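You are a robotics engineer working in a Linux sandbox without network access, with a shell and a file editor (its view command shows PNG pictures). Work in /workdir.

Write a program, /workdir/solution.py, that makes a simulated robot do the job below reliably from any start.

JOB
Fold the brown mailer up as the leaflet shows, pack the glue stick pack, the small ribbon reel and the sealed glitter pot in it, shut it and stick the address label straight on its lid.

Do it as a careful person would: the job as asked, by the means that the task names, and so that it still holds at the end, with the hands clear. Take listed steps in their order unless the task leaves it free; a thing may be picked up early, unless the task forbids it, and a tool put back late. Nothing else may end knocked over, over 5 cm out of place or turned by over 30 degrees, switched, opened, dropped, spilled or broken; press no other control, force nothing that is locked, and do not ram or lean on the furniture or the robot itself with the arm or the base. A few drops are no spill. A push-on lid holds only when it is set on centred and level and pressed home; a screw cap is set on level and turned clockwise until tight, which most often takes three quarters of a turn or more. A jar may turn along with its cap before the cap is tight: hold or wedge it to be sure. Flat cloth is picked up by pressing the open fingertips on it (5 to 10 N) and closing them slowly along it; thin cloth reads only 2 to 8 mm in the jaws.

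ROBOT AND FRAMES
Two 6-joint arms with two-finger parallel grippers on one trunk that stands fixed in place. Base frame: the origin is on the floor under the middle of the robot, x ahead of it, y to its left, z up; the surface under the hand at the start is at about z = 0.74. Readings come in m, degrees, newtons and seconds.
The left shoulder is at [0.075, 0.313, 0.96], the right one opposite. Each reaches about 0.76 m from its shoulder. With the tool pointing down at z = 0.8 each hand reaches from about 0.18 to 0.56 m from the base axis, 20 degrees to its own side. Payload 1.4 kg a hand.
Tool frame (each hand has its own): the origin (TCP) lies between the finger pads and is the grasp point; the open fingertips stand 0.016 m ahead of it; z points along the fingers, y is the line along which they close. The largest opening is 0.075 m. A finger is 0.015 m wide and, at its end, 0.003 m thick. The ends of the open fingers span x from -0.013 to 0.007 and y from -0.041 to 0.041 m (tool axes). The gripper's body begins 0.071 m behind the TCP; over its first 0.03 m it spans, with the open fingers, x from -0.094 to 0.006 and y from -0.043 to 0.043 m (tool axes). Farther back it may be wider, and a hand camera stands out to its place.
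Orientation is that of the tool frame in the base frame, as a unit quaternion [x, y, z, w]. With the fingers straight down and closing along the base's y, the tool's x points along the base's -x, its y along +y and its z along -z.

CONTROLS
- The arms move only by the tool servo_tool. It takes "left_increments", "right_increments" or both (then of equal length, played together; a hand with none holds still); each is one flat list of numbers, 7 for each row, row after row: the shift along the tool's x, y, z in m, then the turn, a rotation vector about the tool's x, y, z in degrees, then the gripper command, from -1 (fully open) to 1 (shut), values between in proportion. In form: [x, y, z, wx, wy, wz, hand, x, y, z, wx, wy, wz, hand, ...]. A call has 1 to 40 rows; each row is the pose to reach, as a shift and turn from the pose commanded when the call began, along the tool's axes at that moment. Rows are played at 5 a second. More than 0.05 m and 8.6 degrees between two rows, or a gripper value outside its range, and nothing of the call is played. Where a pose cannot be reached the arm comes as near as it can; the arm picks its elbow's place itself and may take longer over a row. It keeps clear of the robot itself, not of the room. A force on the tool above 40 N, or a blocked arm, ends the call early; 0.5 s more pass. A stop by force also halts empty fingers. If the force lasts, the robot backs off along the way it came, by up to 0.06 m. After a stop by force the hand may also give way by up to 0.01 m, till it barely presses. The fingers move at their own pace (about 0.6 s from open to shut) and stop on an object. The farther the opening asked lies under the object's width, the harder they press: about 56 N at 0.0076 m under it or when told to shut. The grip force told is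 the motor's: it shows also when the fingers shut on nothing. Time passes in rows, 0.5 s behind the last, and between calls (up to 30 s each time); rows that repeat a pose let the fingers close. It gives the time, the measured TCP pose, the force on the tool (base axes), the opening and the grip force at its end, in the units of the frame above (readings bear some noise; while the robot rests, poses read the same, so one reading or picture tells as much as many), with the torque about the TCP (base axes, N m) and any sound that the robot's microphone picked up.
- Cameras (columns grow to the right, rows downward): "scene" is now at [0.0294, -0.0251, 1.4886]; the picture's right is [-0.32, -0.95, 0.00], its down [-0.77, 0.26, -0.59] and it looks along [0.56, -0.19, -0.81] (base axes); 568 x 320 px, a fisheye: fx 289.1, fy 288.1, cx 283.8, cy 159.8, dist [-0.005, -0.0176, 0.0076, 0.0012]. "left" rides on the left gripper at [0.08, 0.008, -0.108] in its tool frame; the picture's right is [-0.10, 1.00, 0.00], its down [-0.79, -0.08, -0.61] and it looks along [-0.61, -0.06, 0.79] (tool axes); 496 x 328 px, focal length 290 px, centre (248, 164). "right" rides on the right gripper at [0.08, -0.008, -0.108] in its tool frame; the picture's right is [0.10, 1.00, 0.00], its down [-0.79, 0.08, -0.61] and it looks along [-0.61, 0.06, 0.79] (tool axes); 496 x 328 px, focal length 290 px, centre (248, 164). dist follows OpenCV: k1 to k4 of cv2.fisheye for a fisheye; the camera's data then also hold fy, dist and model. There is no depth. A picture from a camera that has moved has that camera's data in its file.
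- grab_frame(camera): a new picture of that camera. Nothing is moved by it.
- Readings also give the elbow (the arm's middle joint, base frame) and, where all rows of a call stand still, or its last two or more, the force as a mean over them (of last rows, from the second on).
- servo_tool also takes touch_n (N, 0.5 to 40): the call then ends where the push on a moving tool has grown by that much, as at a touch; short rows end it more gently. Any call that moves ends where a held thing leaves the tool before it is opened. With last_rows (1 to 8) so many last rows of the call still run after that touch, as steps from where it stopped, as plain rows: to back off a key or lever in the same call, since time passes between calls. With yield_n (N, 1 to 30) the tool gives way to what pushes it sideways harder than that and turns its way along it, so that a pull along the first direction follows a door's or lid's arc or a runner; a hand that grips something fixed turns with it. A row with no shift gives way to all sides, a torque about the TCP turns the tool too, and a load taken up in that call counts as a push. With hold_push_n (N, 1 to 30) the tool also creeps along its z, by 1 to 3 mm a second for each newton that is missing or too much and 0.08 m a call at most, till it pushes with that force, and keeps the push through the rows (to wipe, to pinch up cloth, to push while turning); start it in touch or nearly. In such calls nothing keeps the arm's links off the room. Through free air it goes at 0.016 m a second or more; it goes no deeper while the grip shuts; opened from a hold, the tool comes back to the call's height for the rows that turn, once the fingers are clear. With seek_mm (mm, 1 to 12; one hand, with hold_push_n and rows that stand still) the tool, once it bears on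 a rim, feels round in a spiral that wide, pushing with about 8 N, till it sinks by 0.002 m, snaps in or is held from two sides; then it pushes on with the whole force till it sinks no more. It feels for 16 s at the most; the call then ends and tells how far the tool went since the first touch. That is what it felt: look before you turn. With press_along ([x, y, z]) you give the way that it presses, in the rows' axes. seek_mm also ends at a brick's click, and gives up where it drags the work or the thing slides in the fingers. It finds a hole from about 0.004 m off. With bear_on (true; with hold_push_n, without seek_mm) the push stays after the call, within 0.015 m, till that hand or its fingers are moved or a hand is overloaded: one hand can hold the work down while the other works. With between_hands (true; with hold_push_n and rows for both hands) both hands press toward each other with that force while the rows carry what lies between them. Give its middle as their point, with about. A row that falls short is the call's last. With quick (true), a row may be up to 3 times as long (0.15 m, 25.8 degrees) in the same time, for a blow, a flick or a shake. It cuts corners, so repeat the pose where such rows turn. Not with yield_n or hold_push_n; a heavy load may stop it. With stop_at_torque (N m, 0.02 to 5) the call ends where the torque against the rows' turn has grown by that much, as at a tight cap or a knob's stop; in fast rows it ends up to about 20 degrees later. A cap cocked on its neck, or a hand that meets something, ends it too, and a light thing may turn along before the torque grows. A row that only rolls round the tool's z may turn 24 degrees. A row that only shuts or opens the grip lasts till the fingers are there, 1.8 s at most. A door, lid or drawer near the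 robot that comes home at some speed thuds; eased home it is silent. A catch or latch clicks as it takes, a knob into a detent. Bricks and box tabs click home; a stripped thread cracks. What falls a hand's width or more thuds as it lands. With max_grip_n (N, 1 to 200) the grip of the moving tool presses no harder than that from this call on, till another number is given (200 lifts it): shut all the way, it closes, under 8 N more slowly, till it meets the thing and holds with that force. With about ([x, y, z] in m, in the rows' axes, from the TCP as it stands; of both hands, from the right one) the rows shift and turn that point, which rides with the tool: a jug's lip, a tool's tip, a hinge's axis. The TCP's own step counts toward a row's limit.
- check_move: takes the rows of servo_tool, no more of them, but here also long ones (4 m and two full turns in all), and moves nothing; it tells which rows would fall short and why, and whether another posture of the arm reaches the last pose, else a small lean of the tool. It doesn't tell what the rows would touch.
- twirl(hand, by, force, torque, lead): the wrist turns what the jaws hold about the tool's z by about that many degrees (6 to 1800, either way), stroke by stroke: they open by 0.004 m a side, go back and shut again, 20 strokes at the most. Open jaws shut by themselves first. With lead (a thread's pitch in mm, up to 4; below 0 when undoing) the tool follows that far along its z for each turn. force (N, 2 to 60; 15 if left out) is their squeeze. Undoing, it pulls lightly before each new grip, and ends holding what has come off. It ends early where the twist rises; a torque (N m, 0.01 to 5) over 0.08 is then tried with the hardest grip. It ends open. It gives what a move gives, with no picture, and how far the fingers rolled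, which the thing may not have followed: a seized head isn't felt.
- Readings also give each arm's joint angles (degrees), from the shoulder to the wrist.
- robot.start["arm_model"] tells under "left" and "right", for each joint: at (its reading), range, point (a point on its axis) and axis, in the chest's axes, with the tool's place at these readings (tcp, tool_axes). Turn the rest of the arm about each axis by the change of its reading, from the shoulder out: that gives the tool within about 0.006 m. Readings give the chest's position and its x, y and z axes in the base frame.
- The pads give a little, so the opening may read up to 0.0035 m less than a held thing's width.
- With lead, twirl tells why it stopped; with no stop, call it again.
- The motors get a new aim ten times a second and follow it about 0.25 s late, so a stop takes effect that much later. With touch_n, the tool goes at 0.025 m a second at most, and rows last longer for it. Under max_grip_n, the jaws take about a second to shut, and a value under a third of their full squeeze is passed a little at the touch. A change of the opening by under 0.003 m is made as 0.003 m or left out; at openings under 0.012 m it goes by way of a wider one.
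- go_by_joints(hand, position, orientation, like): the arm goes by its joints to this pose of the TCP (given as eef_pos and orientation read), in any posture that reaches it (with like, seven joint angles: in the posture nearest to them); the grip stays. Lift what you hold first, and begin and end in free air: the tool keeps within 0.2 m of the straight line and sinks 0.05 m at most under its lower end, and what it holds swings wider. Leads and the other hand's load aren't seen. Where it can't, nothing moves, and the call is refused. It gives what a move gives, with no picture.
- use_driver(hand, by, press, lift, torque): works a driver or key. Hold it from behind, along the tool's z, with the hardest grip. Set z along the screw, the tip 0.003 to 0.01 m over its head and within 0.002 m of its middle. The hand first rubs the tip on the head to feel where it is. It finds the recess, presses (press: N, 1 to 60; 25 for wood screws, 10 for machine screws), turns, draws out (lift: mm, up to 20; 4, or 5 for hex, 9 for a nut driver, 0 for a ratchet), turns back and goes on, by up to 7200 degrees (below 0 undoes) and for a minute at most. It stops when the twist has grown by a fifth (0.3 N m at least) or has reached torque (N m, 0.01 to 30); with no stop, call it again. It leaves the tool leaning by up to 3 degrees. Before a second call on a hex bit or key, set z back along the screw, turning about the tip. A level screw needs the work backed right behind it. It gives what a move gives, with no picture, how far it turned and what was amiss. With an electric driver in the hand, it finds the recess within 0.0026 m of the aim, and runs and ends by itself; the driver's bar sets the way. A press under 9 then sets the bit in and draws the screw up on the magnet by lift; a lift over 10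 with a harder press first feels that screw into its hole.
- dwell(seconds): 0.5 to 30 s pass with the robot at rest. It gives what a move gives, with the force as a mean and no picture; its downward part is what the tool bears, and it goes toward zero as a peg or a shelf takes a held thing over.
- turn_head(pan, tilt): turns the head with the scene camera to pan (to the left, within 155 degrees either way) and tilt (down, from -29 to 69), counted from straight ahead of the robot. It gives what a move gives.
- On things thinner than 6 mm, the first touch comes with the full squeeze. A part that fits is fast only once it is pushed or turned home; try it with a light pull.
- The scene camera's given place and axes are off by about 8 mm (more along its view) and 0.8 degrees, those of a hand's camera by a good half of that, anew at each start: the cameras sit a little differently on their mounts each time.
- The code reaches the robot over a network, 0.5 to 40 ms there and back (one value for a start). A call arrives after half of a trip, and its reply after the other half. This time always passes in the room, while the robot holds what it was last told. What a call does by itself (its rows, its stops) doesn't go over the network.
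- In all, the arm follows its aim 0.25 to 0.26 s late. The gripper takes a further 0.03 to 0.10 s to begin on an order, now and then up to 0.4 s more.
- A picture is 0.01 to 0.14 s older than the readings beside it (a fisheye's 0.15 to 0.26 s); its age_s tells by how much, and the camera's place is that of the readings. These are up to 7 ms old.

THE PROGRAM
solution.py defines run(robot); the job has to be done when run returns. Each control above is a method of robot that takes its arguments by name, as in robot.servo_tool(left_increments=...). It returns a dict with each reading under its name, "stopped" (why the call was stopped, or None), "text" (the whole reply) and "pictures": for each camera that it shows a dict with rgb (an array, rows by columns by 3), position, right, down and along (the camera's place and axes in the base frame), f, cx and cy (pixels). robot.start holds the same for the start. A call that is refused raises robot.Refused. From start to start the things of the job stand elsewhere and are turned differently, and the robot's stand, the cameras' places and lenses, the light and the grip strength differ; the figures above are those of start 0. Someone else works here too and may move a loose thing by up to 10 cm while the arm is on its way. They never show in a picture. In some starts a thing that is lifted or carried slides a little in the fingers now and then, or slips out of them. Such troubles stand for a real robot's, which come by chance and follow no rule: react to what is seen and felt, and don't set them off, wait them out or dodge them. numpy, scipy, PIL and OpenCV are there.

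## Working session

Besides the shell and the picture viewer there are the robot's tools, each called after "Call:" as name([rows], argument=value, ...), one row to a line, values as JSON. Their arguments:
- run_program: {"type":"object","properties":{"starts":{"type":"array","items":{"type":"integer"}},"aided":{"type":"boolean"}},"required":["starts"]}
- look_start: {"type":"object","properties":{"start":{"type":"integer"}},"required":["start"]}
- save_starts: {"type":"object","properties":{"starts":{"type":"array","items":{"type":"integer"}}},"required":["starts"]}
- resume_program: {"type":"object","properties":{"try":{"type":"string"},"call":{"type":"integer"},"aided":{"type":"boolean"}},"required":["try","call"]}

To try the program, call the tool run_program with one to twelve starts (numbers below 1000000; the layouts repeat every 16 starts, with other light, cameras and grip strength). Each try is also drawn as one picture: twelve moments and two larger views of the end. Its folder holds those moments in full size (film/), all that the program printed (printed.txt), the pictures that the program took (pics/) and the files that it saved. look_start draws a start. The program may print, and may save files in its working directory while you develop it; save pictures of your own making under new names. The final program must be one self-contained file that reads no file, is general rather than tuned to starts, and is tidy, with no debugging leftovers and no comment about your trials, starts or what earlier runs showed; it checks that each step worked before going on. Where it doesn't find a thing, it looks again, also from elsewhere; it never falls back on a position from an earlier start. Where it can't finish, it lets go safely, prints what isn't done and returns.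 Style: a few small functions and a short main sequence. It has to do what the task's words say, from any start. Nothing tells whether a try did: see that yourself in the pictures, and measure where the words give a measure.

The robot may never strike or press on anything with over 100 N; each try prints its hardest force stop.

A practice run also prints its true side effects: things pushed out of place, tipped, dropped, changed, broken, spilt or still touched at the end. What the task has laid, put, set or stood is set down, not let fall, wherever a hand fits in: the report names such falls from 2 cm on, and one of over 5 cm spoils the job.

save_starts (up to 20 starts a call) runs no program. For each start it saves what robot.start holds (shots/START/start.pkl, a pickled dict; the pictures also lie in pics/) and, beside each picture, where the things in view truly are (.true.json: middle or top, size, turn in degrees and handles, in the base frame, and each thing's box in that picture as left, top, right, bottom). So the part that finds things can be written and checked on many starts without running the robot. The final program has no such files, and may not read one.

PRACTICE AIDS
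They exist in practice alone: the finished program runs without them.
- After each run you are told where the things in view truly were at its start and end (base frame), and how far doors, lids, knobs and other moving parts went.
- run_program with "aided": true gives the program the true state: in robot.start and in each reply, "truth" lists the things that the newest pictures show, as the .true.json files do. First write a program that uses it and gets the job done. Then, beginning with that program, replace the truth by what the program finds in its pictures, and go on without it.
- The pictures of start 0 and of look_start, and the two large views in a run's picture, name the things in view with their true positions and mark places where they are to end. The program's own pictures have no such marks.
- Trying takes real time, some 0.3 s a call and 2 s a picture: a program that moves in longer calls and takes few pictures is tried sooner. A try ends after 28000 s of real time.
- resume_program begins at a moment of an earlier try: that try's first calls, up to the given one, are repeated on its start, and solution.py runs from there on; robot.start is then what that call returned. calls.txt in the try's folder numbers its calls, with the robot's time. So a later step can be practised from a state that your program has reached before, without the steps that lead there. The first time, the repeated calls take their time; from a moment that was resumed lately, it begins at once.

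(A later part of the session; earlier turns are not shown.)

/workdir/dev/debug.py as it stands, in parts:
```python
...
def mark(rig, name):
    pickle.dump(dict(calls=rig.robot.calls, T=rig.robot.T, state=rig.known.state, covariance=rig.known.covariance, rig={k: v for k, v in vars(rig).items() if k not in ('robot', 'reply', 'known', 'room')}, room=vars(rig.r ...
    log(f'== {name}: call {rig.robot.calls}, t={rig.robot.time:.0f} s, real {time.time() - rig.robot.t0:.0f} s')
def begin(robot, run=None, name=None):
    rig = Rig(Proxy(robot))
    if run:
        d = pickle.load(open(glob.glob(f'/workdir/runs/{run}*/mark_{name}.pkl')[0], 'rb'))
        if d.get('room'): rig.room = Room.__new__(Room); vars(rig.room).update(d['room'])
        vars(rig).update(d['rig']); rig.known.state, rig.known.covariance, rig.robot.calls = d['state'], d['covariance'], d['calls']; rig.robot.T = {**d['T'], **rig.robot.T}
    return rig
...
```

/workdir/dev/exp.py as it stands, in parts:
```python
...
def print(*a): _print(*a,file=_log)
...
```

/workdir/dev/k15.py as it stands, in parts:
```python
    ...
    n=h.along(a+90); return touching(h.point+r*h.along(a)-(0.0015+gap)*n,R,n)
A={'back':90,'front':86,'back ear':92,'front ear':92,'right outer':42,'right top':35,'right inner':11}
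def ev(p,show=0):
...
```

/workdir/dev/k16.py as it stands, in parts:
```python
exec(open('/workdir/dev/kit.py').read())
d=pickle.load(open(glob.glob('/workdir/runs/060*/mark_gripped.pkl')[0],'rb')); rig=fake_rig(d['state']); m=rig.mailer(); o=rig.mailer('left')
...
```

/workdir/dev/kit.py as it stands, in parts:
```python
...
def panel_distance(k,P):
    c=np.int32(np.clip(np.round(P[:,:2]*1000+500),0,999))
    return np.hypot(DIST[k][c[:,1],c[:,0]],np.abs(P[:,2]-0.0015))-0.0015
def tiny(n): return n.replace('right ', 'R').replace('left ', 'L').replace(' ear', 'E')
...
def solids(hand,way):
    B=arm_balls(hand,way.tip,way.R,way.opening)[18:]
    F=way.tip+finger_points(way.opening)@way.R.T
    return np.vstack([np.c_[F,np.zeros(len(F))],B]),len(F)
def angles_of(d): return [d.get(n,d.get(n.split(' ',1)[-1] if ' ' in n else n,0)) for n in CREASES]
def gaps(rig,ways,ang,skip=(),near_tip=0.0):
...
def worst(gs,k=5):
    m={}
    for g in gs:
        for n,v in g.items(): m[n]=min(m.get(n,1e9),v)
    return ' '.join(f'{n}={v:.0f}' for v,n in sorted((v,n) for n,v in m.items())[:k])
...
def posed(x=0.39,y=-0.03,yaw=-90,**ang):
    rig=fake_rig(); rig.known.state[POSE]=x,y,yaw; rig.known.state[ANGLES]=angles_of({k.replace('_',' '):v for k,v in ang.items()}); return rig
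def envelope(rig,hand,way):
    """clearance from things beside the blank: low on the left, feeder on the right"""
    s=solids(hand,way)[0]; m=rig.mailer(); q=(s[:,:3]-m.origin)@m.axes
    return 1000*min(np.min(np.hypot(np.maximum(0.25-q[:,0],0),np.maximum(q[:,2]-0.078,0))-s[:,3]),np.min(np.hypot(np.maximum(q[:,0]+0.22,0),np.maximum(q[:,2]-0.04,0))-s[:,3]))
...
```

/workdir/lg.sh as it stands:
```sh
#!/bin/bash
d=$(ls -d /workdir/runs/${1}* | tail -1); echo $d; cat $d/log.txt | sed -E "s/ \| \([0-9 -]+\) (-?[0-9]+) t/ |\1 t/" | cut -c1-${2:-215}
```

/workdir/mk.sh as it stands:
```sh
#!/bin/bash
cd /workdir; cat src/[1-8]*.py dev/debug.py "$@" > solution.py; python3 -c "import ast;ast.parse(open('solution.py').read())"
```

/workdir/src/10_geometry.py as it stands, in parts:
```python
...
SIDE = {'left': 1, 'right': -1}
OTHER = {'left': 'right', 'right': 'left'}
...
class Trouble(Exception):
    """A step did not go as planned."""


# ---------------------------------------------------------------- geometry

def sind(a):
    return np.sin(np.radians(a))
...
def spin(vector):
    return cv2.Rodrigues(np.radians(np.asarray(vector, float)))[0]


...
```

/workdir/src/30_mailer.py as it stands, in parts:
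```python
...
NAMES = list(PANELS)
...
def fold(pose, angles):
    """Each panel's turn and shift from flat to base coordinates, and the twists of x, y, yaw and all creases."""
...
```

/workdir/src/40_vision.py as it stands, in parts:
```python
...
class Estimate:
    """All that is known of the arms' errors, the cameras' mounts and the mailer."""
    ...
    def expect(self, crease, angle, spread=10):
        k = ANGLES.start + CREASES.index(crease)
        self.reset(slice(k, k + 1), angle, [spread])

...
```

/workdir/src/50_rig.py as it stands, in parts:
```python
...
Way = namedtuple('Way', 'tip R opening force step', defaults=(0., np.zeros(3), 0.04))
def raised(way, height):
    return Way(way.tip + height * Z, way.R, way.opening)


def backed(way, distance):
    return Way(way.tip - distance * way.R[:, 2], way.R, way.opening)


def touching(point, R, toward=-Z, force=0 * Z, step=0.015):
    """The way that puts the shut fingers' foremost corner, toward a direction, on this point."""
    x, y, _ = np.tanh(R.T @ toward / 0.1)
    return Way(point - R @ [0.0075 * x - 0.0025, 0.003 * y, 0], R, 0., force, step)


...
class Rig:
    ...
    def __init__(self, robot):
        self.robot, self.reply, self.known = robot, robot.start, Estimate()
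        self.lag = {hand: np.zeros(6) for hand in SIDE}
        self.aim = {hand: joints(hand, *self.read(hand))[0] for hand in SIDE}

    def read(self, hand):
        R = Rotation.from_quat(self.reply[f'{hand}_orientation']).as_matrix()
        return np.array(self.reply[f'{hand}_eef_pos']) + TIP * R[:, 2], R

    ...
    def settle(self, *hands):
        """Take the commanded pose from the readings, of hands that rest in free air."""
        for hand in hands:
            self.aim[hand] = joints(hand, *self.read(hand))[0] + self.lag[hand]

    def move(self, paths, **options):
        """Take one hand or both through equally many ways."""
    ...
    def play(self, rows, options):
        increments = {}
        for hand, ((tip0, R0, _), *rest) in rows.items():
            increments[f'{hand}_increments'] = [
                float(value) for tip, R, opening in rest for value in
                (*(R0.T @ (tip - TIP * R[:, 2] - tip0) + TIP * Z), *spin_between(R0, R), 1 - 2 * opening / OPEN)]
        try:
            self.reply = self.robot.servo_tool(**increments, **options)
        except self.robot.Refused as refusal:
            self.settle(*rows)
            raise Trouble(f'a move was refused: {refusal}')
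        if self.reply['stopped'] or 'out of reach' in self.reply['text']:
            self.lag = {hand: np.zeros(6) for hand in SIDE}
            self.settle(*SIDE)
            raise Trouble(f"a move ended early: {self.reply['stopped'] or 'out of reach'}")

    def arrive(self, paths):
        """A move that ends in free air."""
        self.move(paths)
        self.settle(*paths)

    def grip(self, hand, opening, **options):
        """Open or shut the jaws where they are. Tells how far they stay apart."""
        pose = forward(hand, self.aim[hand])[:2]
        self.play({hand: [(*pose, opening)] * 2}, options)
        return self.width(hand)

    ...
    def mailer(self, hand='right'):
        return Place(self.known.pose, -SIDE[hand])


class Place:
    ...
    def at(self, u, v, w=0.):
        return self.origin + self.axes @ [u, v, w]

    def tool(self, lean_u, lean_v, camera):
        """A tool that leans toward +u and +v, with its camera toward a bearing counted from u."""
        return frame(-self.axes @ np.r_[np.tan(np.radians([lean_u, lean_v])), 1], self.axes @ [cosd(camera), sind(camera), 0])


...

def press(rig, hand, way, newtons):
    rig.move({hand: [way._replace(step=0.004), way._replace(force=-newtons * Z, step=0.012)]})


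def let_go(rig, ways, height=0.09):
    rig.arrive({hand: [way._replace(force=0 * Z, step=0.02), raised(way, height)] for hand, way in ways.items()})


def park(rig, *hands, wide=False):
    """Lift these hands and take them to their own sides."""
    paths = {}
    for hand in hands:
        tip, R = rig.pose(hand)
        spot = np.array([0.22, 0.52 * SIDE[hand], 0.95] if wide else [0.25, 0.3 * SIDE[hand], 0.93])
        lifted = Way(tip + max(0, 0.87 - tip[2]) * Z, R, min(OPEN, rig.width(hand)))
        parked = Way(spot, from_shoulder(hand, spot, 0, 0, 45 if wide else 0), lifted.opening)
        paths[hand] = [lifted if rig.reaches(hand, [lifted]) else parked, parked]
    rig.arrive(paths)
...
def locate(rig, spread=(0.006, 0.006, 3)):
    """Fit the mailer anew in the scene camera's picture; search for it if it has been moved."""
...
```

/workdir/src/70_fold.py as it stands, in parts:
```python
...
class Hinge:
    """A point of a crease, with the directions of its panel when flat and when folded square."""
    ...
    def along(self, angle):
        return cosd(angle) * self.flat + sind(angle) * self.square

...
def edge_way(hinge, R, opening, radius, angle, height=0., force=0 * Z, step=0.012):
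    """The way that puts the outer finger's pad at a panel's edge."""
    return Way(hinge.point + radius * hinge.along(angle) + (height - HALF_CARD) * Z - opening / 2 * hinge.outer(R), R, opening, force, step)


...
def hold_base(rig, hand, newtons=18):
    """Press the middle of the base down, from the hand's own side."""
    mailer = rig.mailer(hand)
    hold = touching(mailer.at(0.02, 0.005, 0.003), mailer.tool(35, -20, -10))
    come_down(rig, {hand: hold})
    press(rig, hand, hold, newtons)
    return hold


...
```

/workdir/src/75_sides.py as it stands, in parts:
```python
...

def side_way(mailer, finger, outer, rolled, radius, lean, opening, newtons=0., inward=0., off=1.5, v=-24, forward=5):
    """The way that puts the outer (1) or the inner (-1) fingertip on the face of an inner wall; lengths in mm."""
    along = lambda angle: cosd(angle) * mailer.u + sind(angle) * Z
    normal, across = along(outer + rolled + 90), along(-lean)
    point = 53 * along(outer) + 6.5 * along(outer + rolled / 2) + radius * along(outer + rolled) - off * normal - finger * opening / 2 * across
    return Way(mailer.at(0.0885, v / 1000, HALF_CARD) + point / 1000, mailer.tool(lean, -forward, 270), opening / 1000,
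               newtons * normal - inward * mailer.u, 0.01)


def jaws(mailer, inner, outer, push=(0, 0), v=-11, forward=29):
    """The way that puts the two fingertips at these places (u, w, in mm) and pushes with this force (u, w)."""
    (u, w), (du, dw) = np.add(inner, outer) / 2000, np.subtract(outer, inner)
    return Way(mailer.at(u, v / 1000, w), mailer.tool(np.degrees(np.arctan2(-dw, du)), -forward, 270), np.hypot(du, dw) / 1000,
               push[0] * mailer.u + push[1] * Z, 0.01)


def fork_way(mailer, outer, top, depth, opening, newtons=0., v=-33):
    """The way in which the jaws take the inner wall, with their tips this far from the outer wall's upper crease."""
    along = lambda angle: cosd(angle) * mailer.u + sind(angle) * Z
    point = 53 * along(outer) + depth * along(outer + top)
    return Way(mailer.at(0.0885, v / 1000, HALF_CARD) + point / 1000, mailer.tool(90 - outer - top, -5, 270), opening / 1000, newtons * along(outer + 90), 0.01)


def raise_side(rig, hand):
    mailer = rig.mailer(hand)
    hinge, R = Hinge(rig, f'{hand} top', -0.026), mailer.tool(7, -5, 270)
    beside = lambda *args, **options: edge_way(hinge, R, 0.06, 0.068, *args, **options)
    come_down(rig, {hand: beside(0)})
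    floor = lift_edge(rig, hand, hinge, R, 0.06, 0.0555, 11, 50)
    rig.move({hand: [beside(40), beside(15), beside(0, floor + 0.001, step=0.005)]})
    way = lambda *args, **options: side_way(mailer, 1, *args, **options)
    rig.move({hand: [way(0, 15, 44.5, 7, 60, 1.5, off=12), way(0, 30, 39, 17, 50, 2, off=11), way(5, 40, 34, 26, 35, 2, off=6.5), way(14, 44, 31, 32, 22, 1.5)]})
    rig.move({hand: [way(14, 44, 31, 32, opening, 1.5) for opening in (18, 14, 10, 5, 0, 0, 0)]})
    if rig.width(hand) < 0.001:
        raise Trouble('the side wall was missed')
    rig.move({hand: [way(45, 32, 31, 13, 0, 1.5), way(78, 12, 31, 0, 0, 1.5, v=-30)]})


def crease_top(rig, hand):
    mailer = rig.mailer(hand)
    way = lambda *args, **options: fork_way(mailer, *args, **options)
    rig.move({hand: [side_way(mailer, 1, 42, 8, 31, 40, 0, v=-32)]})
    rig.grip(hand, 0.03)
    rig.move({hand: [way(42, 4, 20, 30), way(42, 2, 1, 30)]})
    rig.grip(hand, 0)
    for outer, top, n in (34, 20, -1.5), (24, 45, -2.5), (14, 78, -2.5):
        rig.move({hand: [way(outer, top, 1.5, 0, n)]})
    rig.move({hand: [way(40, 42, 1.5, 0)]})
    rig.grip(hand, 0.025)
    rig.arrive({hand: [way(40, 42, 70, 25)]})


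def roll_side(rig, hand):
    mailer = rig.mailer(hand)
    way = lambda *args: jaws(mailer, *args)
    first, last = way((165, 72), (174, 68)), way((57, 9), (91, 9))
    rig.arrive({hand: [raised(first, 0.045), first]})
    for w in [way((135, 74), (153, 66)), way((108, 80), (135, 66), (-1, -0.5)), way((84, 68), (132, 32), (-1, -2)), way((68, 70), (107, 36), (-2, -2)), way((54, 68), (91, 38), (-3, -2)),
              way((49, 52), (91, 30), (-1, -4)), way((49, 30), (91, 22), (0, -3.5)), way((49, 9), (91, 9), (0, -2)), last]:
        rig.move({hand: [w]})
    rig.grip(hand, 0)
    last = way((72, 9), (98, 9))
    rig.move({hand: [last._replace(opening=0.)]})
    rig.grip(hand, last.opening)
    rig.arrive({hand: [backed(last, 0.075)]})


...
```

Call:
resume_program(try="065_start9", call=156, aided=true)

```text
start 9: the program ran to its end; ended at 392 s after 3 calls; force stops 0; side effects: order box is still touched; order box right side is still touched; order box right inner is still touched; picture: runs/068_start9/film.png
truly, at the start (base frame, m): brown mailer middle [0.428, 0.02, 0.741], turned -122.0 degrees; glue stick pack middle [0.567, 0.437, 0.757], turned -169.0 degrees; brown mailer inside top [0.431, 0.018, 0.743], turned -122.0 degrees; small ribbon reel middle [0.495, 0.286, 0.764], turned 36.0 degrees; sealed glitter pot middle [0.448, 0.405, 0.765], turned 146.0 degrees; address label middle [0.488, -0.289, 0.815], turned -122.0 degrees; label feeder middle [0.527, -0.314, 0.777], turned -122.0 degrees; brown mailer right inner wall middle [0.336, -0.128, 0.741], turned to -0.0 degrees (shut 90.0, open 0.0); brown mailer right wall top middle [0.351, -0.103, 0.741], turned to -0.0 degrees (shut 90.0, open 0.0); order parts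 board middle [0.49, 0.346, 0.746], turned -90.0 degrees; brown mailer right back ear middle [0.436, -0.112, 0.741], turned to 0.0 degrees (shut 90.0, open 0.0); brown mailer right outer wall middle [0.367, -0.078, 0.741], turned to -0.0 degrees (shut 90.0, open 0.0); brown mailer right lid wing middle [0.509, -0.144, 0.741], turned to 0.0 degrees (shut 90.0, open 0.0); brown mailer right front ear middle [0.306, -0.031, 0.741], turned to -0.0 degrees (shut 90.0, open 0.0)
truly, at the end (base frame, m): brown mailer middle [0.388, -0.015, 0.742], turned -92.0 degrees; brown mailer right front ear middle [0.354, -0.099, 0.768], turned to 89.3 degrees (shut 90.0, open 0.0); brown mailer right inner wall middle [0.385, -0.09, 0.771], turned to 75.0 degrees (shut 90.0, open 0.0); brown mailer right outer wall middle [0.385, -0.104, 0.769], turned to 88.8 degrees (shut 90.0, open 0.0); brown mailer right wall top middle [0.385, -0.101, 0.795], turned to 88.7 degrees (shut 90.0, open 0.0); brown mailer right back ear middle [0.414, -0.101, 0.767], turned to 89.4 degrees (shut 90.0, open 0.0); brown mailer back wall middle [0.439, -0.017, 0.768], turned to 90.3 degrees (shut 90.0, open 0.0); brown mailer front wall middle [0.335, -0.013, 0.768], turned to 87.1 degrees (shut 90.0, open 0.0); brown mailer left back ear middle [0.42, 0.069, 0.766], turned to 88.4 degrees (shut 90.0, open 0.0); brown mailer left front ear middle [0.361, 0.073, 0.768], turned to 83.7 degrees (shut 90.0, open 0.0); brown mailer left outer wall middle [0.392, 0.1, 0.742], turned to 0.3 degrees (shut 90.0, open 0.0); brown mailer lid middle [0.438, -0.017, 0.845], turned to 1.4 degrees (shut 90.0, open 0.0); brown mailer right lid wing middle [0.434, -0.113, 0.846], turned to 1.3 degrees (shut 90.0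, open 0.0); brown mailer left lid wing middle [0.441, 0.079, 0.845], turned to 0.1 degrees (shut 90.0, open 0.0); brown mailer left inner wall middle [0.395, 0.158, 0.742], turned to -0.0 degrees (shut 90.0, open 0.0); brown mailer tuck flap middle [0.436, -0.017, 0.917], turned to -0.4 degrees (shut 90.0, open 0.0)
truly, parts that move: brown mailer right inner wall turns from 90 (shut) to 0 (open) degrees: -0 at the start, -0 to 75 on the way, 75 at the end; brown mailer right wall top turns from 90 (shut) to 0 (open) degrees: -0 at the start, -0 to 98.2 on the way, 88.7 at the end; brown mailer right back ear turns from 90 (shut) to 0 (open) degrees: 0 at the start, 0 to 89.4 on the way, 89.4 at the end; brown mailer right outer wall turns from 90 (shut) to 0 (open) degrees: -0 at the start, -0 to 89.4 on the way, 88.8 at the end; brown mailer right lid wing turns from 90 (shut) to 0 (open) degrees: 0 at the start, 0 to 1.3 on the way, 1.3 at the end; brown mailer right front ear turns from 90 (shut) to 0 (open) degrees: -0 at the start, -0 to 89.4 on the way, 89.3 at the end; brown mailer back wall turns from 90 (shut) to 0 (open) degrees: 90.4 at the start, 90.3 to 90.4 on the way, 90.3 at the end; brown mailer left back ear turns from 90 (shut) to 0 (open) degrees: 88.4 at the start, 88.4 to 88.4 on the way, 88.4 at the end
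```

```bash
cd /workdir; ./lg.sh "" 190
```

```text
/workdir/runs/068_start9
157 test: r(73 -13 10) e(3 -2 -2) F(1 -3 2) w42/3N |-93 t0 back=90 front=87 LbackE=88 LfrontE=84 lid=1 RbackE=89 RfrontE=89 Rinner=46 Router=88 Rtop=98 Rwing=1
158 test: r(82 -13 6) e(8 -2 -6) F(-4 1 0) w33/2N |-93 t0 Rinner=60 Router=89
   >> stopped in row 1 (right hand): the held thing left the tool; the commanded pose is now the measured one
Traceback (most recent call last):
  File "solution.py", line 1183, in run
    try: test(robot)
         ~~~~^^^^^^^
  File "solution.py", line 1198, in test
    rig.grip(hand, w / 1000)
    ~~~~~~~~^^^^^^^^^^^^^^^^
  File "solution.py", line 1154, in _dbg_grip
    w = _grip(rig, hand, opening, **k); m = rig.mailer()
  File "solution.py", line 581, in grip
    self.play({hand: [(*pose, opening)] * 2}, options)
    ~~~~~~~~~^^^^^^^^^^^^^^^^^^^^^^^^^^^^^^^^^^^^^^^^^
  File "solution.py", line 571, in play
    raise Trouble(f"a move ended early: {self.reply['stopped'] or 'out of reach'}")
<run_path>.Trouble: a move ended early: stopped in row 1 (right hand): the held thing left the tool; the commanded pose is now the measured one
```

```bash
cd /workdir; sed -i 's/def fork_way(mailer, outer, top, depth, opening, newtons=0., v=-33):/def fork_way(mailer, outer, top, depth, opening, newtons=0., v=-33, forward=5):/; s/mailer.tool(90 - outer - top, -5, 270)/mailer.tool(90 - outer - top, -forward, 270)/' src/75_sides.py
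cat > dev/k17.py <<'EOF'
exec(open('/workdir/dev/kit.py').read())
A={'back':90,'front':88,'back ear':89,'front ear':85,'right outer':90,'right top':90,'right inner':90}
for pose in (0.39,-0.02,-90),(0.39,-0.14,-90):
  rig=posed(*pose); m=rig.mailer('left'); o=rig.mailer('right')
  hold=touching(o.at(0.02,0.005,0.003),o.tool(35,-20,-10),force=-20*Z)
  G=lambda w:{k:v for k,v in gaps(rig,{'right':hold,'left':w},A).items() if not k.startswith('r:')}
  for f,v in (5,-26),(12,-26),(18,-20),(24,-16):
    hinge, R = Hinge(rig, 'left top', v/1000), m.tool(7, -f, 270)
    print(pose,f,v)
    print('  lift',worst([G(edge_way(hinge,R,0.06,0.0555,a,force=11*-hinge.along(a))) for a in (0,20,35,50)],5))
    print('  side',worst([G(side_way(m,1,*args,**{**k,'forward':f,'v':v})) for args,k in [((0, 15, 44.5, 7, 60, 1.5),dict(off=12)), ((0, 30, 39, 17, 50, 2),dict(off=11)), ((14, 44, 31, 32, 22, 1.5),{}),((45, 32, 31, 13, 0, 1.5),{}),((78, 12, 31, 0, 0, 1.5),dict(v=-30))]],5))
    print('  fork',worst([G(fork_way(m,*args,forward=f,v=v-5)) for args in [(42,4,20,30),(42,2,1,30),(34,20,1.5,0),(24,45,1.5,0),(14,78,1.5,0),(40,42,70,25)]],5))
EOF
python3 dev/k17.py
```

```text
(0.39, -0.02, -90) 5 -26
  lift l:Lwing=3 l:LfrontE=26 l:table=32 l:lid=33 l:front=35
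  side l:flap=-8 l:Lwing=9 l:lid=15 l:LfrontE=33 l:table=34
  fork l:Lwing=-8 l:flap=-6 l:lid=15 l:LfrontE=28 l:front=34
(0.39, -0.02, -90) 12 -26
  lift l:Lwing=13 l:LfrontE=26 l:front=34 l:table=35 l:lid=38
  side l:flap=5 l:Lwing=16 l:lid=25 l:LfrontE=33 l:front=35
  fork l:flap=1 l:Lwing=6 l:lid=22 l:LfrontE=27 l:front=32
(0.39, -0.02, -90) 18 -20
  lift l:Lwing=16 l:LfrontE=25 l:table=33 l:front=36 l:LbackE=37
  side l:flap=12 l:Lwing=18 l:lid=29 l:LfrontE=32 l:front=34
  fork l:Lwing=12 l:flap=12 l:lid=27 l:LfrontE=27 l:front=31
(0.39, -0.02, -90) 24 -16
  lift l:Lwing=22 l:LfrontE=25 l:table=31 l:front=34 l:LbackE=36
  side l:flap=21 l:Lwing=24 l:LfrontE=32 l:front=32 l:table=34
  fork l:Lwing=21 l:LfrontE=26 l:flap=27 l:front=29 l:lid=33
(0.39, -0.14, -90) 5 -26
  lift l:Lwing=3 l:LfrontE=26 l:table=32 l:lid=33 l:front=35
  side l:flap=-8 l:Lwing=9 l:lid=15 l:joint=26 l:LfrontE=33
  fork l:flap=-18 l:Lwing=-8 l:lid=14 l:LfrontE=28 l:front=34
(0.39, -0.14, -90) 12 -26
  lift l:Lwing=13 l:LfrontE=26 l:front=34 l:table=35 l:lid=38
  side l:flap=5 l:Lwing=16 l:lid=25 l:LfrontE=33 l:joint=35
  fork l:flap=-2 l:Lwing=6 l:lid=22 l:LfrontE=27 l:front=32
(0.39, -0.14, -90) 18 -20
  lift l:Lwing=16 l:LfrontE=25 l:table=33 l:front=36 l:LbackE=37
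  side l:flap=12 l:Lwing=18 l:lid=29 l:LfrontE=32 l:front=34
  fork l:flap=12 l:Lwing=12 l:lid=27 l:LfrontE=27 l:front=31
(0.39, -0.14, -90) 24 -16
  lift l:Lwing=22 l:LfrontE=25 l:table=31 l:front=34 l:LbackE=36
  side l:flap=21 l:Lwing=24 l:LfrontE=32 l:front=32 l:table=34
  fork l:Lwing=21 l:LfrontE=26 l:flap=29 l:front=29 l:lid=33
```

```bash
cd /workdir; python3 - <<'EOF'
s=open('src/10_geometry.py').read()
s=s.replace('''    """A step did not go as planned."""
''','''    """A step did not go as planned."""


class Slip(Trouble):
    """What was between the jaws has left them."""
''')
open('src/10_geometry.py','w').write(s)
s=open('src/50_rig.py').read()
s=s.replace('''        if self.reply['stopped'] or 'out of reach' in self.reply['text']:
            self.lag = {hand: np.zeros(6) for hand in SIDE}
            self.settle(*SIDE)
            raise Trouble(f"a move ended early: {self.reply['stopped'] or 'out of reach'}")
''','''        self.clicks += 'click' in self.reply['text']
        if self.reply['stopped'] or 'out of reach' in self.reply['text']:
            self.lag = {hand: np.zeros(6) for hand in SIDE}
            self.settle(*SIDE)
            why = self.reply['stopped'] or 'out of reach'
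            raise (Slip if 'left the tool' in why else Trouble)(f'a move ended early: {why}')
''')
s=s.replace("self.robot, self.reply, self.known = robot, robot.start, Estimate()","self.robot, self.reply, self.known, self.clicks = robot, robot.start, Estimate(), 0")
s=s.replace('''def press(rig, hand, way, newtons):
    rig.move({hand: [way._replace(step=0.004), way._replace(force=-newtons * Z, step=0.012)]})
''','''def press(rig, hand, way, newtons):
    pressing = way._replace(force=-newtons * Z, step=0.012)
    rig.move({hand: [way._replace(step=0.004), pressing]})
    return pressing


def insist(rig, hand, ways, hold):
    """Go through these ways even if card that gives way between the jaws is taken for a slip."""
    for way in ways:
        paths = {hand: [way]}
        for _ in range(3):
            try:
                rig.move(paths)
                break
            except Slip:
                paths[OTHER[hand]] = [hold]
''')
open('src/50_rig.py','w').write(s)
s=open('src/70_fold.py').read()
s=s.replace('''    press(rig, hand, hold, newtons)
    return hold
''','''    return press(rig, hand, hold, newtons)
''')
open('src/70_fold.py','w').write(s)
s=open('src/75_sides.py').read()
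s=s.replace("off=1.5, v=-24, forward=5):","off=1.5, v=-18, forward=20):").replace("v=-33, forward=5):","v=-24, forward=20):")
s=s.replace("Hinge(rig, f'{hand} top', -0.026), mailer.tool(7, -5, 270)","Hinge(rig, f'{hand} top', -0.018), mailer.tool(7, -20, 270)")
s=s.replace("way(78, 12, 31, 0, 0, 1.5, v=-30)","way(78, 12, 31, 0, 0, 1.5, v=-22)").replace("42, 8, 31, 40, 0, v=-32)","42, 8, 31, 40, 0, v=-24)")
s=s.replace("way(42, 2, 1, 30)","way(42, 2, 2.5, 30)").replace("way(outer, top, 1.5, 0, n)","way(outer, top, 3, 0, n)").replace("way(40, 42, 1.5, 0)","way(40, 42, 3, 0)")
i=s.index('def roll_side')
s=s[:i]+'''def roll_side(rig, hand, hold):
    """Lead the inner wall over the ears and down, and pinch its foot to the outer wall. Tells where the wall stands."""
    mailer = rig.mailer(hand)
    way = lambda *args: jaws(mailer, *args)
    first = way((165, 72), (174, 68))
    rig.arrive({hand: [raised(first, 0.045), first]})
    rig.move({hand: [way((135, 74), (153, 66)), way((108, 80), (135, 66), (-1, -0.5)), way((84, 68), (132, 32), (-1, -2))]})
    insist(rig, hand, [way((68, 70), (107, 36), (-2, -2)), way((54, 68), (91, 38), (-3, -2)), way((49, 52), (91, 30), (-1, -4)),
                       way((49, 30), (91, 22), (0, -3.5)), way((49, 11), (91, 11), (0, -2)),
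                       *(way((u, 11), (91, 11), (0, -1)) for u in (60, 70, 75, 78.5, 83))], hold)
    wall = (rig.pose(hand)[0] - mailer.origin) @ mailer.u - 0.001
    rig.move({hand: [way((82, 11), (90, 11), (0, -5))]})
    for opening in 0.0135, 0.017:
        rig.grip(hand, opening)
    last = way((72, 11), (98, 11))
    rig.move({hand: [last._replace(opening=0.017)]})
    rig.grip(hand, last.opening)
    rig.arrive({hand: [backed(last, 0.075)]})
    return wall


def click_tab(rig, hand, wall):
    mailer = rig.mailer(hand)
    top = touching(mailer.at(wall - 0.001, -0.005, 0.058), mailer.tool(0, -29, 270))
    rig.arrive({hand: [raised(top, 0.025), raised(top, 0.012)]})
    press(rig, hand, top, 9)
    let_go(rig, {hand: top}, 0.04)
'''
open('src/75_sides.py','w').write(s)
EOF
cat > dev/r21.py <<'EOF'
def test(robot):
    rig = begin(robot, '061', 'square'); hand = 'right'; rig.clicks = 0
    m = rig.mailer('left'); hold = touching(m.at(0.02, 0.005, 0.003), m.tool(35, -20, -10), force=-20 * Z, step=0.012)
    click_tab(rig, hand, roll_side(rig, hand, hold))
    let_go(rig, {'left': hold}); park(rig, *SIDE)
    for c in 'outer', 'top', 'inner': rig.known.expect('right ' + c, 90, 1)
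    locate(rig)
    mark(rig, 'side')
    if not rig.clicks: return
    hand = 'left'
    hold = hold_base(rig, 'right', 20)
    raise_side(rig, hand)
    mark(rig, 'gripped')
    crease_top(rig, hand)
    mark(rig, 'creased')
    click_tab(rig, hand, roll_side(rig, hand, hold))
    let_go(rig, {'right': hold}); park(rig, *SIDE)
    for c in 'outer', 'top', 'inner': rig.known.expect('left ' + c, 90, 1)
    locate(rig)
    mark(rig, 'sides')
EOF
./mk.sh dev/r21.py
```

```text
(no output)
```

Call:
resume_program(try="061_start9", call=148, aided=true)

```text
start 9: the program ran to its end; ended at 439 s after 34 calls; force stops 0; side effects: order box is still touched; picture: runs/069_start9/film.png
truly, at the start (base frame, m): brown mailer middle [0.428, 0.02, 0.741], turned -122.0 degrees; glue stick pack middle [0.567, 0.437, 0.757], turned -169.0 degrees; brown mailer inside top [0.431, 0.018, 0.743], turned -122.0 degrees; small ribbon reel middle [0.495, 0.286, 0.764], turned 36.0 degrees; sealed glitter pot middle [0.448, 0.405, 0.765], turned 146.0 degrees; address label middle [0.488, -0.289, 0.815], turned -122.0 degrees; label feeder middle [0.527, -0.314, 0.777], turned -122.0 degrees; brown mailer right inner wall middle [0.336, -0.128, 0.741], turned to -0.0 degrees (shut 90.0, open 0.0); brown mailer right wall top middle [0.351, -0.103, 0.741], turned to -0.0 degrees (shut 90.0, open 0.0); order parts board middle [0.49, 0.346, 0.746], turned -90.0 degrees; brown mailer right back ear middle [0.436, -0.112, 0.741], turned to 0.0 degrees (shut 90.0, open 0.0); brown mailer right outer wall middle [0.367, -0.078, 0.741], turned to -0.0 degrees (shut 90.0, open 0.0); brown mailer right lid wing middle [0.509, -0.144, 0.741], turned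 to 0.0 degrees (shut 90.0, open 0.0); brown mailer right front ear middle [0.306, -0.031, 0.741], turned to -0.0 degrees (shut 90.0, open 0.0)
truly, at the end (base frame, m): brown mailer middle [0.387, -0.019, 0.741], turned -92.0 degrees; glue stick pack middle [0.567, 0.437, 0.757], turned -169.0 degrees; sealed glitter pot middle [0.448, 0.405, 0.765], turned 146.0 degrees; brown mailer back wall middle [0.439, -0.021, 0.768], turned to 90.3 degrees (shut 90.0, open 0.0); brown mailer right outer wall middle [0.384, -0.107, 0.768], turned to 89.5 degrees (shut 90.0, open 0.0); brown mailer right back ear middle [0.413, -0.105, 0.766], turned to 89.4 degrees (shut 90.0, open 0.0); brown mailer front wall middle [0.335, -0.017, 0.768], turned to 88.5 degrees (shut 90.0, open 0.0); brown mailer left inner wall middle [0.394, 0.155, 0.744], turned to 5.8 degrees (shut 90.0, open 0.0); brown mailer right front ear middle [0.354, -0.103, 0.767], turned to 89.4 degrees (shut 90.0, open 0.0); brown mailer right wall top middle [0.384, -0.104, 0.795], turned to 86.1 degrees (shut 90.0, open 0.0); brown mailer left wall top middle [0.393, 0.126, 0.742], turned to -0.7 degrees (shut 90.0, open 0.0); brown mailer left outer wall middle [0.392, 0.096, 0.742], turned to 0.1 degrees (shut 90.0, open 0.0); brown mailer left front ear middle [0.361, 0.07, 0.767], turned to 83.8 degrees (shut 90.0, open 0.0); brown mailer left back ear middle [0.42, 0.066, 0.766], turned to 88.3 degrees (shut 90.0, open 0.0); brown mailer lid middle [0.439, -0.021, 0.844], turned to -0.6 degrees (shut 90.0, open 0.0); brown mailer left lid wing middle [0.443, 0.075, 0.845], turned to 0.1 degrees (shut 90.0, open 0.0)
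truly, parts that move: brown mailer right inner wall turns from 90 (shut) to 0 (open) degrees: -0 at the start, -0 to 100.9 on the way, 93.1 at the end; brown mailer right wall top turns from 90 (shut) to 0 (open) degrees: -0 at the start, -0 to 86.2 on the way, 86.1 at the end; brown mailer right back ear turns from 90 (shut) to 0 (open) degrees: 0 at the start, 0 to 90.9 on the way, 89.4 at the end; brown mailer right outer wall turns from 90 (shut) to 0 (open) degrees: -0 at the start, -0 to 90.5 on the way, 89.5 at the end; brown mailer right lid wing turns from 90 (shut) to 0 (open) degrees: 0 at the start, 0 to 1.4 on the way, 1.2 at the end; brown mailer right front ear turns from 90 (shut) to 0 (open) degrees: -0 at the start, -0 to 90.8 on the way, 89.4 at the end; brown mailer back wall turns from 90 (shut) to 0 (open) degrees: 91 at the start, 90.3 to 91 on the way, 90.3 at the end; brown mailer left back ear turns from 90 (shut) to 0 (open) degrees: 88.4 at the start, 88.3 to 88.4 on the way, 88.3 at the end
```

```bash
cd /workdir; ./lg.sh "" 170
```

```text
/workdir/runs/069_start9
149 arrive: r(169 -12 70) e(-1 -1 0) F(0 0 1) w10 |-93 t0 back=91 front=88 LbackE=88 LfrontE=84 lid=1 RbackE=89 RfrontE=85 Rinner=12 Router=34 Rtop=31 Rwing=1
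150 roll_side: r(105 -10 51) e(-3 1 1) F(1 1 3) w60 |-93 t0 front=88 RfrontE=86 Rinner=32 Router=64
151 insist: r(84 -12 52) e(-4 -1 -1) F(0 0 1) w52 |-93 t0 RfrontE=88 Rinner=30 Router=77
152 insist: r(72 -11 51) e(-0 -0 -2) F(4 1 2) w48 |-93 t0 RbackE=91 RfrontE=91 Rinner=26 Router=90
153 insist: r(71 -12 37) e(1 -1 -4) F(-1 1 1) w48 |-93 t0 RbackE=90 Rinner=34
154 insist: r(72 -15 20) e(2 -4 -6) F(0 0 2) w44 |-93 t0 RfrontE=89 Rinner=36 Router=90
155 insist: r(70 -14 9) e(0 -3 -2) F(2 -2 2) w44/5N |-93 t0 Rinner=44
   >> stopped in row 1 (right hand): the held thing left the tool; the commanded pose is now the measured one
   !! a move ended early: stopped in row 1 (right hand): the held thing left the tool; the commanded pose is now the measured one {'right': [54]}
156 insist: r(78 -13 8) e(3 -2 -3) F(0 -0 1) w32 |-92 t0 Rinner=56
157 insist: r(78 -13 8) e(3 -2 -3) F(0 1 -1) w30/2N l(-24 1 -2) e(-8 -7 -8) F(-2 -1 23) w0 |-92 t0 Rinner=59
158 insist: r(83 -12 8) e(2 -1 -3) F(-0 1 -0) w20/4N |-92 t0 Rinner=89
   >> stopped in row 1 (right hand): the held thing left the tool; the commanded pose is now the measured one
   !! a move ended early: stopped in row 1 (right hand): the held thing left the tool; the commanded pose is now the measured one {'right': [53]}
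159 insist: r(85 -13 8) e(2 -2 -3) F(-0 -0 -1) w16 |-92 t0 Rinner=100
160 insist: r(84 -13 8) e(1 -2 -3) F(0 1 1) w16/1N l(-25 1 -3) e(-9 -7 -10) F(-1 -1 24) w0 |-92 t0 
161 insist: r(88 -14 7) e(3 -3 -4) F(-0 0 1) w13 |-92 t0 Rinner=101
162 insist: r(89 -14 7) e(2 -3 -4) F(-1 1 -0) w9/10N |-92 t0 
163 roll_side: r(89 -14 7) e(3 -3 -4) F(-0 -0 6) w9/10N |-92 t0 
   >> heard: click
164 grip r(90 -16 4) F(-1 1 2) w13.3/0N |-92 t0 front=88 Rinner=98
165 grip r(91 -16 4) F(0 0 4) w17.3/0N |-92 t0 
166 roll_side: r(86 -11 10) e(1 0 -1) F(-1 1 -2) w17 |-92 t0 
167 grip r(85 -10 11) F(0 1 0) w26.5/0N |-92 t0 
168 arrive: r(85 -49 73) e(-0 -1 -3) F(-1 1 -0) w26 |-92 t0 
169 arrive: r(89 0 75) e(2 1 3) F(-1 1 1) w0 |-92 t0 lid=-0
170 press: r(88 -5 57) e(1 -5 -4) F(1 -0 10) w0 |-92 t0 Rinner=93
171 arrive: r(84 1 103) e(-3 2 3) F(1 -1 -1) w0 |-92 t0 
172 arrive: l(-24 2 88) e(-8 -6 -9) F(-0 -2 -1) w0 |-92 t0 
173 arrive: l(-312 -151 187) e(3 -2 -3) F(0 0 0) w0 r(285 -141 188) e(-0 -2 -2) F(-1 -3 -2) w0 |-92 t0 
174   look scene ok n319 0.85  (395 -19 -92) front=87~1 back=90~1 LfrontE=84~2 LbackE=88~2 RfrontE=85~2 RbackE=89~2 Router=90~1 Rtop=90~1 Rinner=90~1 |-92 t0 Rtop=86
== side: call 174, t=0 s, real 119 s
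175 arrive: r(16 8 18) e(-0 0 -1) F(-1 1 0) w0 |-92 t0 
176 press: r(25 2 -1) e(9 -5 -7) F(3 -3 23) w0 |-92 t0 
177 arrive: l(-178 -19 18) e(2 -1 1) F(0 2 2) w60 |-92 t0 
178 lift_edge: l(-180 -18 4) e(-0 -0 4) F(-0 -1 4) w60 |-92 t0 
179 lift_edge: l(-113 -30 45) e(34 -12 -1) F(1 0 0) w60 |-92 t0 LfrontE=103 Ltop=-2
180 raise_side: l(-180 -18 7) e(-1 0 2) F(-0 0 1) w60 |-92 t0 Linner=5
181 raise_side: l(-148 -17 56) e(5 1 6) F(1 -2 -0) w22 |-92 t0 LfrontE=84 Ltop=-1
182 raise_side: l(-157 -17 50) e(5 1 6) F(1 1 0) w0 |-92 t0 
Traceback (most recent call last):
  File "solution.py", line 1208, in run
    try: test(robot)
         ~~~~^^^^^^^
  File "solution.py", line 1225, in test
    raise_side(rig, hand)
    ~~~~~~~~~~^^^^^^^^^^^
  File "solution.py", line 1087, in raise_side
    raise Trouble('the side wall was missed')
<run_path>.Trouble: the side wall was missed
```

```bash
cd /workdir; cat > dev/k17.py <<'EOF'
exec(open('/workdir/dev/kit.py').read())
def test(pose,hand,gu,gl,hu,hl,hf,top):
    rig=posed(*pose); m=rig.mailer(hand); o=OTHER[hand]
    A={'back':90,'front':88,'back ear':89,'front ear':85}
    if hand=='left': A.update({'right outer':90,'right top':90,'right inner':90})
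    hold=touching(m.at(hu,-0.02,0.003),m.tool(hl,-hf,270),force=-15*Z)
    hinge=Hinge(rig,f'{hand} outer'); g=Way(m.at(-gu,-0.0515,0.028),m.tool(-gl,0,180))
    gs=[]
    for a in np.linspace(0,top,4):
        turn=spin(a*np.cross(Z,m.u)); w=Way(hinge.point+turn@(g.tip-hinge.point),turn@g.R)
        G=gaps(rig,{hand:hold,o:w},A); gs.append({k:v for k,v in G.items() if k in('hands','j5','wrists') or k[2:] in('joint','stand','table')})
        back=Way(hinge.point+turn.T@(hold.tip-hinge.point),turn.T@hold.R)
        G=gaps(rig,{hand:back},{**A,f'{hand} outer':a}); gs.append({k:v for k,v in G.items() if k[2:] not in('joint','stand','table') and k[3:] not in('outer','top','inner')})
        # lifter's arm against the tipped lid
        s=solids(o,w)[0]; s[:,:3]=hinge.point+(s[:,:3]-hinge.point)@turn; R,t,_=fold(rig.known.pose,angles_of(A))
        gs.append({'L:'+tiny(n):1000*(panel_distance(k,(s[:,:3]-t[k])@R[k])-s[:,3]).min() for k,n in enumerate(NAMES) if n not in('front','base')})
    return worst(gs,6)+f' env {envelope(rig,hand,hold):.0f} {envelope(rig,o,g):.0f}'
for args in (0.05,35,0.125,22,20,42),(0.045,40,0.13,25,20,45):
  for pose in (0.39,0.02,-90),(0.39,-0.16,-90):
    for hand in 'right','left': print(args,pose,hand,test(pose,hand,*args))
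EOF
python3 dev/k17.py
```

```text
(0.05, 35, 0.125, 22, 20, 42) (0.39, 0.02, -90) right r:flap=-7 r:RfrontE=-0 r:Rwing=4 r:lid=4 L:LfrontE=9 wrists=11 env 44 30
(0.05, 35, 0.125, 22, 20, 42) (0.39, 0.02, -90) left l:flap=-10 l:LfrontE=-0 wrists=3 l:lid=4 l:Lwing=4 L:Rinner=5 env 39 23
(0.05, 35, 0.125, 22, 20, 42) (0.39, -0.16, -90) right l:joint=-84 r:flap=-14 r:RfrontE=-0 r:Rwing=4 r:lid=4 L:LfrontE=9 env 44 30
(0.05, 35, 0.125, 22, 20, 42) (0.39, -0.16, -90) left l:LfrontE=-0 l:flap=3 l:lid=4 l:Lwing=4 L:Rinner=5 L:Rtop=6 env 39 23
(0.045, 40, 0.13, 25, 20, 45) (0.39, 0.02, -90) right r:flap=-8 r:lid=3 r:Rwing=3 r:RfrontE=4 L:LfrontE=9 l:joint=17 env 33 17
(0.045, 40, 0.13, 25, 20, 45) (0.39, 0.02, -90) left l:flap=-10 l:Lwing=3 l:lid=3 l:LfrontE=4 L:Rinner=5 L:Rtop=5 env 32 21
(0.045, 40, 0.13, 25, 20, 45) (0.39, -0.16, -90) right l:joint=-85 r:flap=-11 r:lid=3 r:Rwing=3 r:RfrontE=4 L:LfrontE=9 env 33 17
(0.045, 40, 0.13, 25, 20, 45) (0.39, -0.16, -90) left l:flap=2 l:Lwing=3 l:lid=3 l:LfrontE=4 L:Rinner=5 L:Rtop=5 env 32 21
```

```bash
cd /workdir; cat > dev/k17.py <<'EOF'
exec(open('/workdir/dev/kit.py').read())
def test(pose,hand,gu,gl,hu,hv,hl,hf,hc,top):
    rig=posed(*pose); m=rig.mailer(hand); o=OTHER[hand]
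    A={'back':90,'front':88,'back ear':89,'front ear':85}
    if hand=='left': A.update({'right outer':90,'right top':90,'right inner':90})
    hold=touching(m.at(hu,hv,0.003),m.tool(hl,-hf,hc),force=-15*Z)
    hinge=Hinge(rig,f'{hand} outer'); g=Way(m.at(-gu,-0.0515,0.033),m.tool(-gl,0,180))
    gs=[]
    for a in np.linspace(0,top,3):
        turn=spin(a*np.cross(Z,m.u)); w=Way(hinge.point+turn@(g.tip-hinge.point),turn@g.R)
        G=gaps(rig,{hand:hold,o:w},A); gs.append({k:v for k,v in G.items() if k in('hands','j5','wrists') or k[2:] in('joint','stand','table')})
        back=Way(hinge.point+turn.T@(hold.tip-hinge.point),turn.T@hold.R)
        G=gaps(rig,{hand:back},{**A,f'{hand} outer':a}); gs.append({k:v for k,v in G.items() if k[2:] not in('joint','stand','table') and k[3:] not in('outer','top','inner')})
        s=solids(o,w)[0]; s[:,:3]=hinge.point+(s[:,:3]-hinge.point)@turn; R,t,_=fold(rig.known.pose,angles_of(A))
        gs.append({'L:'+tiny(n):1000*(panel_distance(k,(s[:,:3]-t[k])@R[k])-s[:,3]).min() for k,n in enumerate(NAMES) if n not in('front','base')})
    return worst(gs,6)+f' env {envelope(rig,hand,hold):.0f} {envelope(rig,o,g):.0f}'
for args in (0.045,42,0.13,-0.025,25,32,270,35),(0.045,48,0.13,-0.02,28,35,280,35):
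  for pose in (0.39,0.02,-90),(0.39,-0.10,-90),(0.39,-0.16,-90):
    for hand in 'right','left': print(args,pose,hand,test(pose,hand,*args))
EOF
python3 dev/k17.py; ls shots | head -30; python3 - <<'EOF'
import json,glob
for s in range(16):
    d={}
    for f in glob.glob(f'/workdir/shots/{s}/pics/*.true.json'):
        t=json.load(open(f)); t=t if isinstance(t,list) else t.get('things',t)
        for x in t: d[x['name']]=x
    print(s,' '.join(f"{n.split()[1] if n.startswith('s') else n.split()[0]+n.split()[-1][:1]}({x['centre'][0]:.2f},{x['centre'][1]:.2f};{x.get('yaw',0):.0f})" for n,x in sorted(d.items()) if 'mailer' not in n and 'centre' in x))
EOF
```

```text
(0.045, 42, 0.13, -0.025, 25, 32, 270, 35) (0.39, 0.02, -90) right r:RfrontE=11 L:LfrontE=11 r:front=12 r:table=23 L:flap=27 r:joint=29 env 33 16
(0.045, 42, 0.13, -0.025, 25, 32, 270, 35) (0.39, 0.02, -90) left L:Rinner=6 L:Rtop=7 l:LfrontE=11 L:RfrontE=11 L:Router=11 l:front=12 env 29 19
(0.045, 42, 0.13, -0.025, 25, 32, 270, 35) (0.39, -0.1, -90) right r:RfrontE=11 L:LfrontE=11 r:front=12 l:joint=17 r:table=23 r:joint=25 env 33 16
(0.045, 42, 0.13, -0.025, 25, 32, 270, 35) (0.39, -0.1, -90) left L:Rinner=6 L:Rtop=7 l:LfrontE=11 L:RfrontE=11 L:Router=11 l:front=12 env 29 19
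(0.045, 42, 0.13, -0.025, 25, 32, 270, 35) (0.39, -0.16, -90) right l:joint=-26 r:RfrontE=11 L:LfrontE=11 r:front=12 r:table=23 r:joint=28 env 33 16
(0.045, 42, 0.13, -0.025, 25, 32, 270, 35) (0.39, -0.16, -90) left L:Rinner=6 L:Rtop=7 l:LfrontE=11 L:RfrontE=11 L:Router=11 l:front=12 env 29 19
(0.045, 48, 0.13, -0.02, 28, 35, 280, 35) (0.39, 0.02, -90) right L:LfrontE=6 r:front=12 r:RfrontE=12 r:table=22 r:RbackE=26 r:joint=27 env 36 -1
(0.045, 48, 0.13, -0.02, 28, 35, 280, 35) (0.39, 0.02, -90) left L:Rinner=2 L:Rtop=3 L:Router=6 L:RfrontE=6 l:front=12 l:LfrontE=12 env 23 15
(0.045, 48, 0.13, -0.02, 28, 35, 280, 35) (0.39, -0.1, -90) right L:LfrontE=6 r:front=12 r:RfrontE=12 r:table=22 r:joint=23 r:RbackE=26 env 36 -1
(0.045, 48, 0.13, -0.02, 28, 35, 280, 35) (0.39, -0.1, -90) left L:Rinner=2 L:Rtop=3 L:Router=6 L:RfrontE=6 l:front=12 l:LfrontE=12 env 23 15
(0.045, 48, 0.13, -0.02, 28, 35, 280, 35) (0.39, -0.16, -90) right l:joint=-4 L:LfrontE=6 r:front=12 r:RfrontE=12 r:table=22 r:RbackE=26 env 36 -1
(0.045, 48, 0.13, -0.02, 28, 35, 280, 35) (0.39, -0.16, -90) left L:Rinner=2 L:Rtop=3 L:Router=6 L:RfrontE=6 l:front=12 l:LfrontE=12 env 23 15
0
1
10
11
12
13
14
15
2
3
4
5
6
7
8
9
0 gluep(0.35,0.37;141) glitter(0.49,0.23;174) ribbon(0.58,0.31;126)
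1 addressl(0.56,-0.49;-65) gluep(0.63,0.18;-46) labelf(0.61,-0.47;-65) orderb(0.53,0.21;-91) glitter(0.55,0.28;-108) ribbon(0.41,0.12;-8)
2 addressl(0.40,-0.48;-103) gluep(0.45,0.12;0) orderb(0.44,0.19;-96) glitter(0.50,0.28;90) ribbon(0.35,0.13;65)
3 addressl(0.44,-0.37;-110) gluep(0.60,0.30;120) labelf(0.48,-0.38;-110) orderb(0.48,0.25;-92) glitter(0.37,0.20;-139) ribbon(0.43,0.32;-173)
4 addressl(0.32,-0.38;-59) gluep(0.28,0.38;71) orderb(0.39,0.35;-79) glitter(0.37,0.42;-106) ribbon(0.35,0.28;-121)
5 addressl(0.36,-0.40;-75) gluep(0.40,0.23;-56) orderb(0.36,0.23;-113) glitter(0.33,0.30;-148) ribbon(0.31,0.16;-132)
6 addressl(0.32,-0.30;-94) gluep(0.33,0.30;-124) orderb(0.40,0.40;-83) glitter(0.32,0.48;-146) ribbon(0.44,0.34;0)
7 addressl(0.41,-0.41;-74) gluep(0.46,0.34;144) glitter(0.35,0.37;120) ribbon(0.38,0.21;-48)
8 addressl(0.51,-0.37;-82) gluep(0.57,0.32;-85) glitter(0.42,0.34;-71) ribbon(0.45,0.25;-3)
9 addressl(0.49,-0.29;-122) gluep(0.57,0.44;-169) labelf(0.53,-0.31;-122) orderb(0.49,0.35;-90) glitter(0.45,0.41;146) ribbon(0.49,0.29;36)
10 addressl(0.31,-0.44;-110) gluep(0.44,0.25;-96) glitter(0.37,0.23;-140) ribbon(0.22,0.18;42)
11 addressl(0.39,-0.32;-59) gluep(0.49,0.40;174) labelf(0.43,-0.30;-59) orderb(0.39,0.28;-86) glitter(0.49,0.28;4) ribbon(0.29,0.37;-98)
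12 addressl(0.43,-0.39;-118) gluep(0.45,0.14;-11) glitter(0.56,0.23;119) ribbon(0.35,0.26;-1)
13 addressl(0.44,-0.33;-97) gluep(0.52,0.36;117) labelf(0.48,-0.33;-97) orderb(0.39,0.35;-73) glitter(0.35,0.38;128) ribbon(0.42,0.27;2)
14 addressl(0.35,-0.33;-85) gluep(0.33,0.28;171) glitter(0.48,0.35;-123) ribbon(0.37,0.35;-15)
15 addressl(0.34,-0.43;-111) gluep(0.46,0.32;-142) orderb(0.36,0.25;-89) glitter(0.27,0.34;-40) ribbon(0.33,0.17;40)
```

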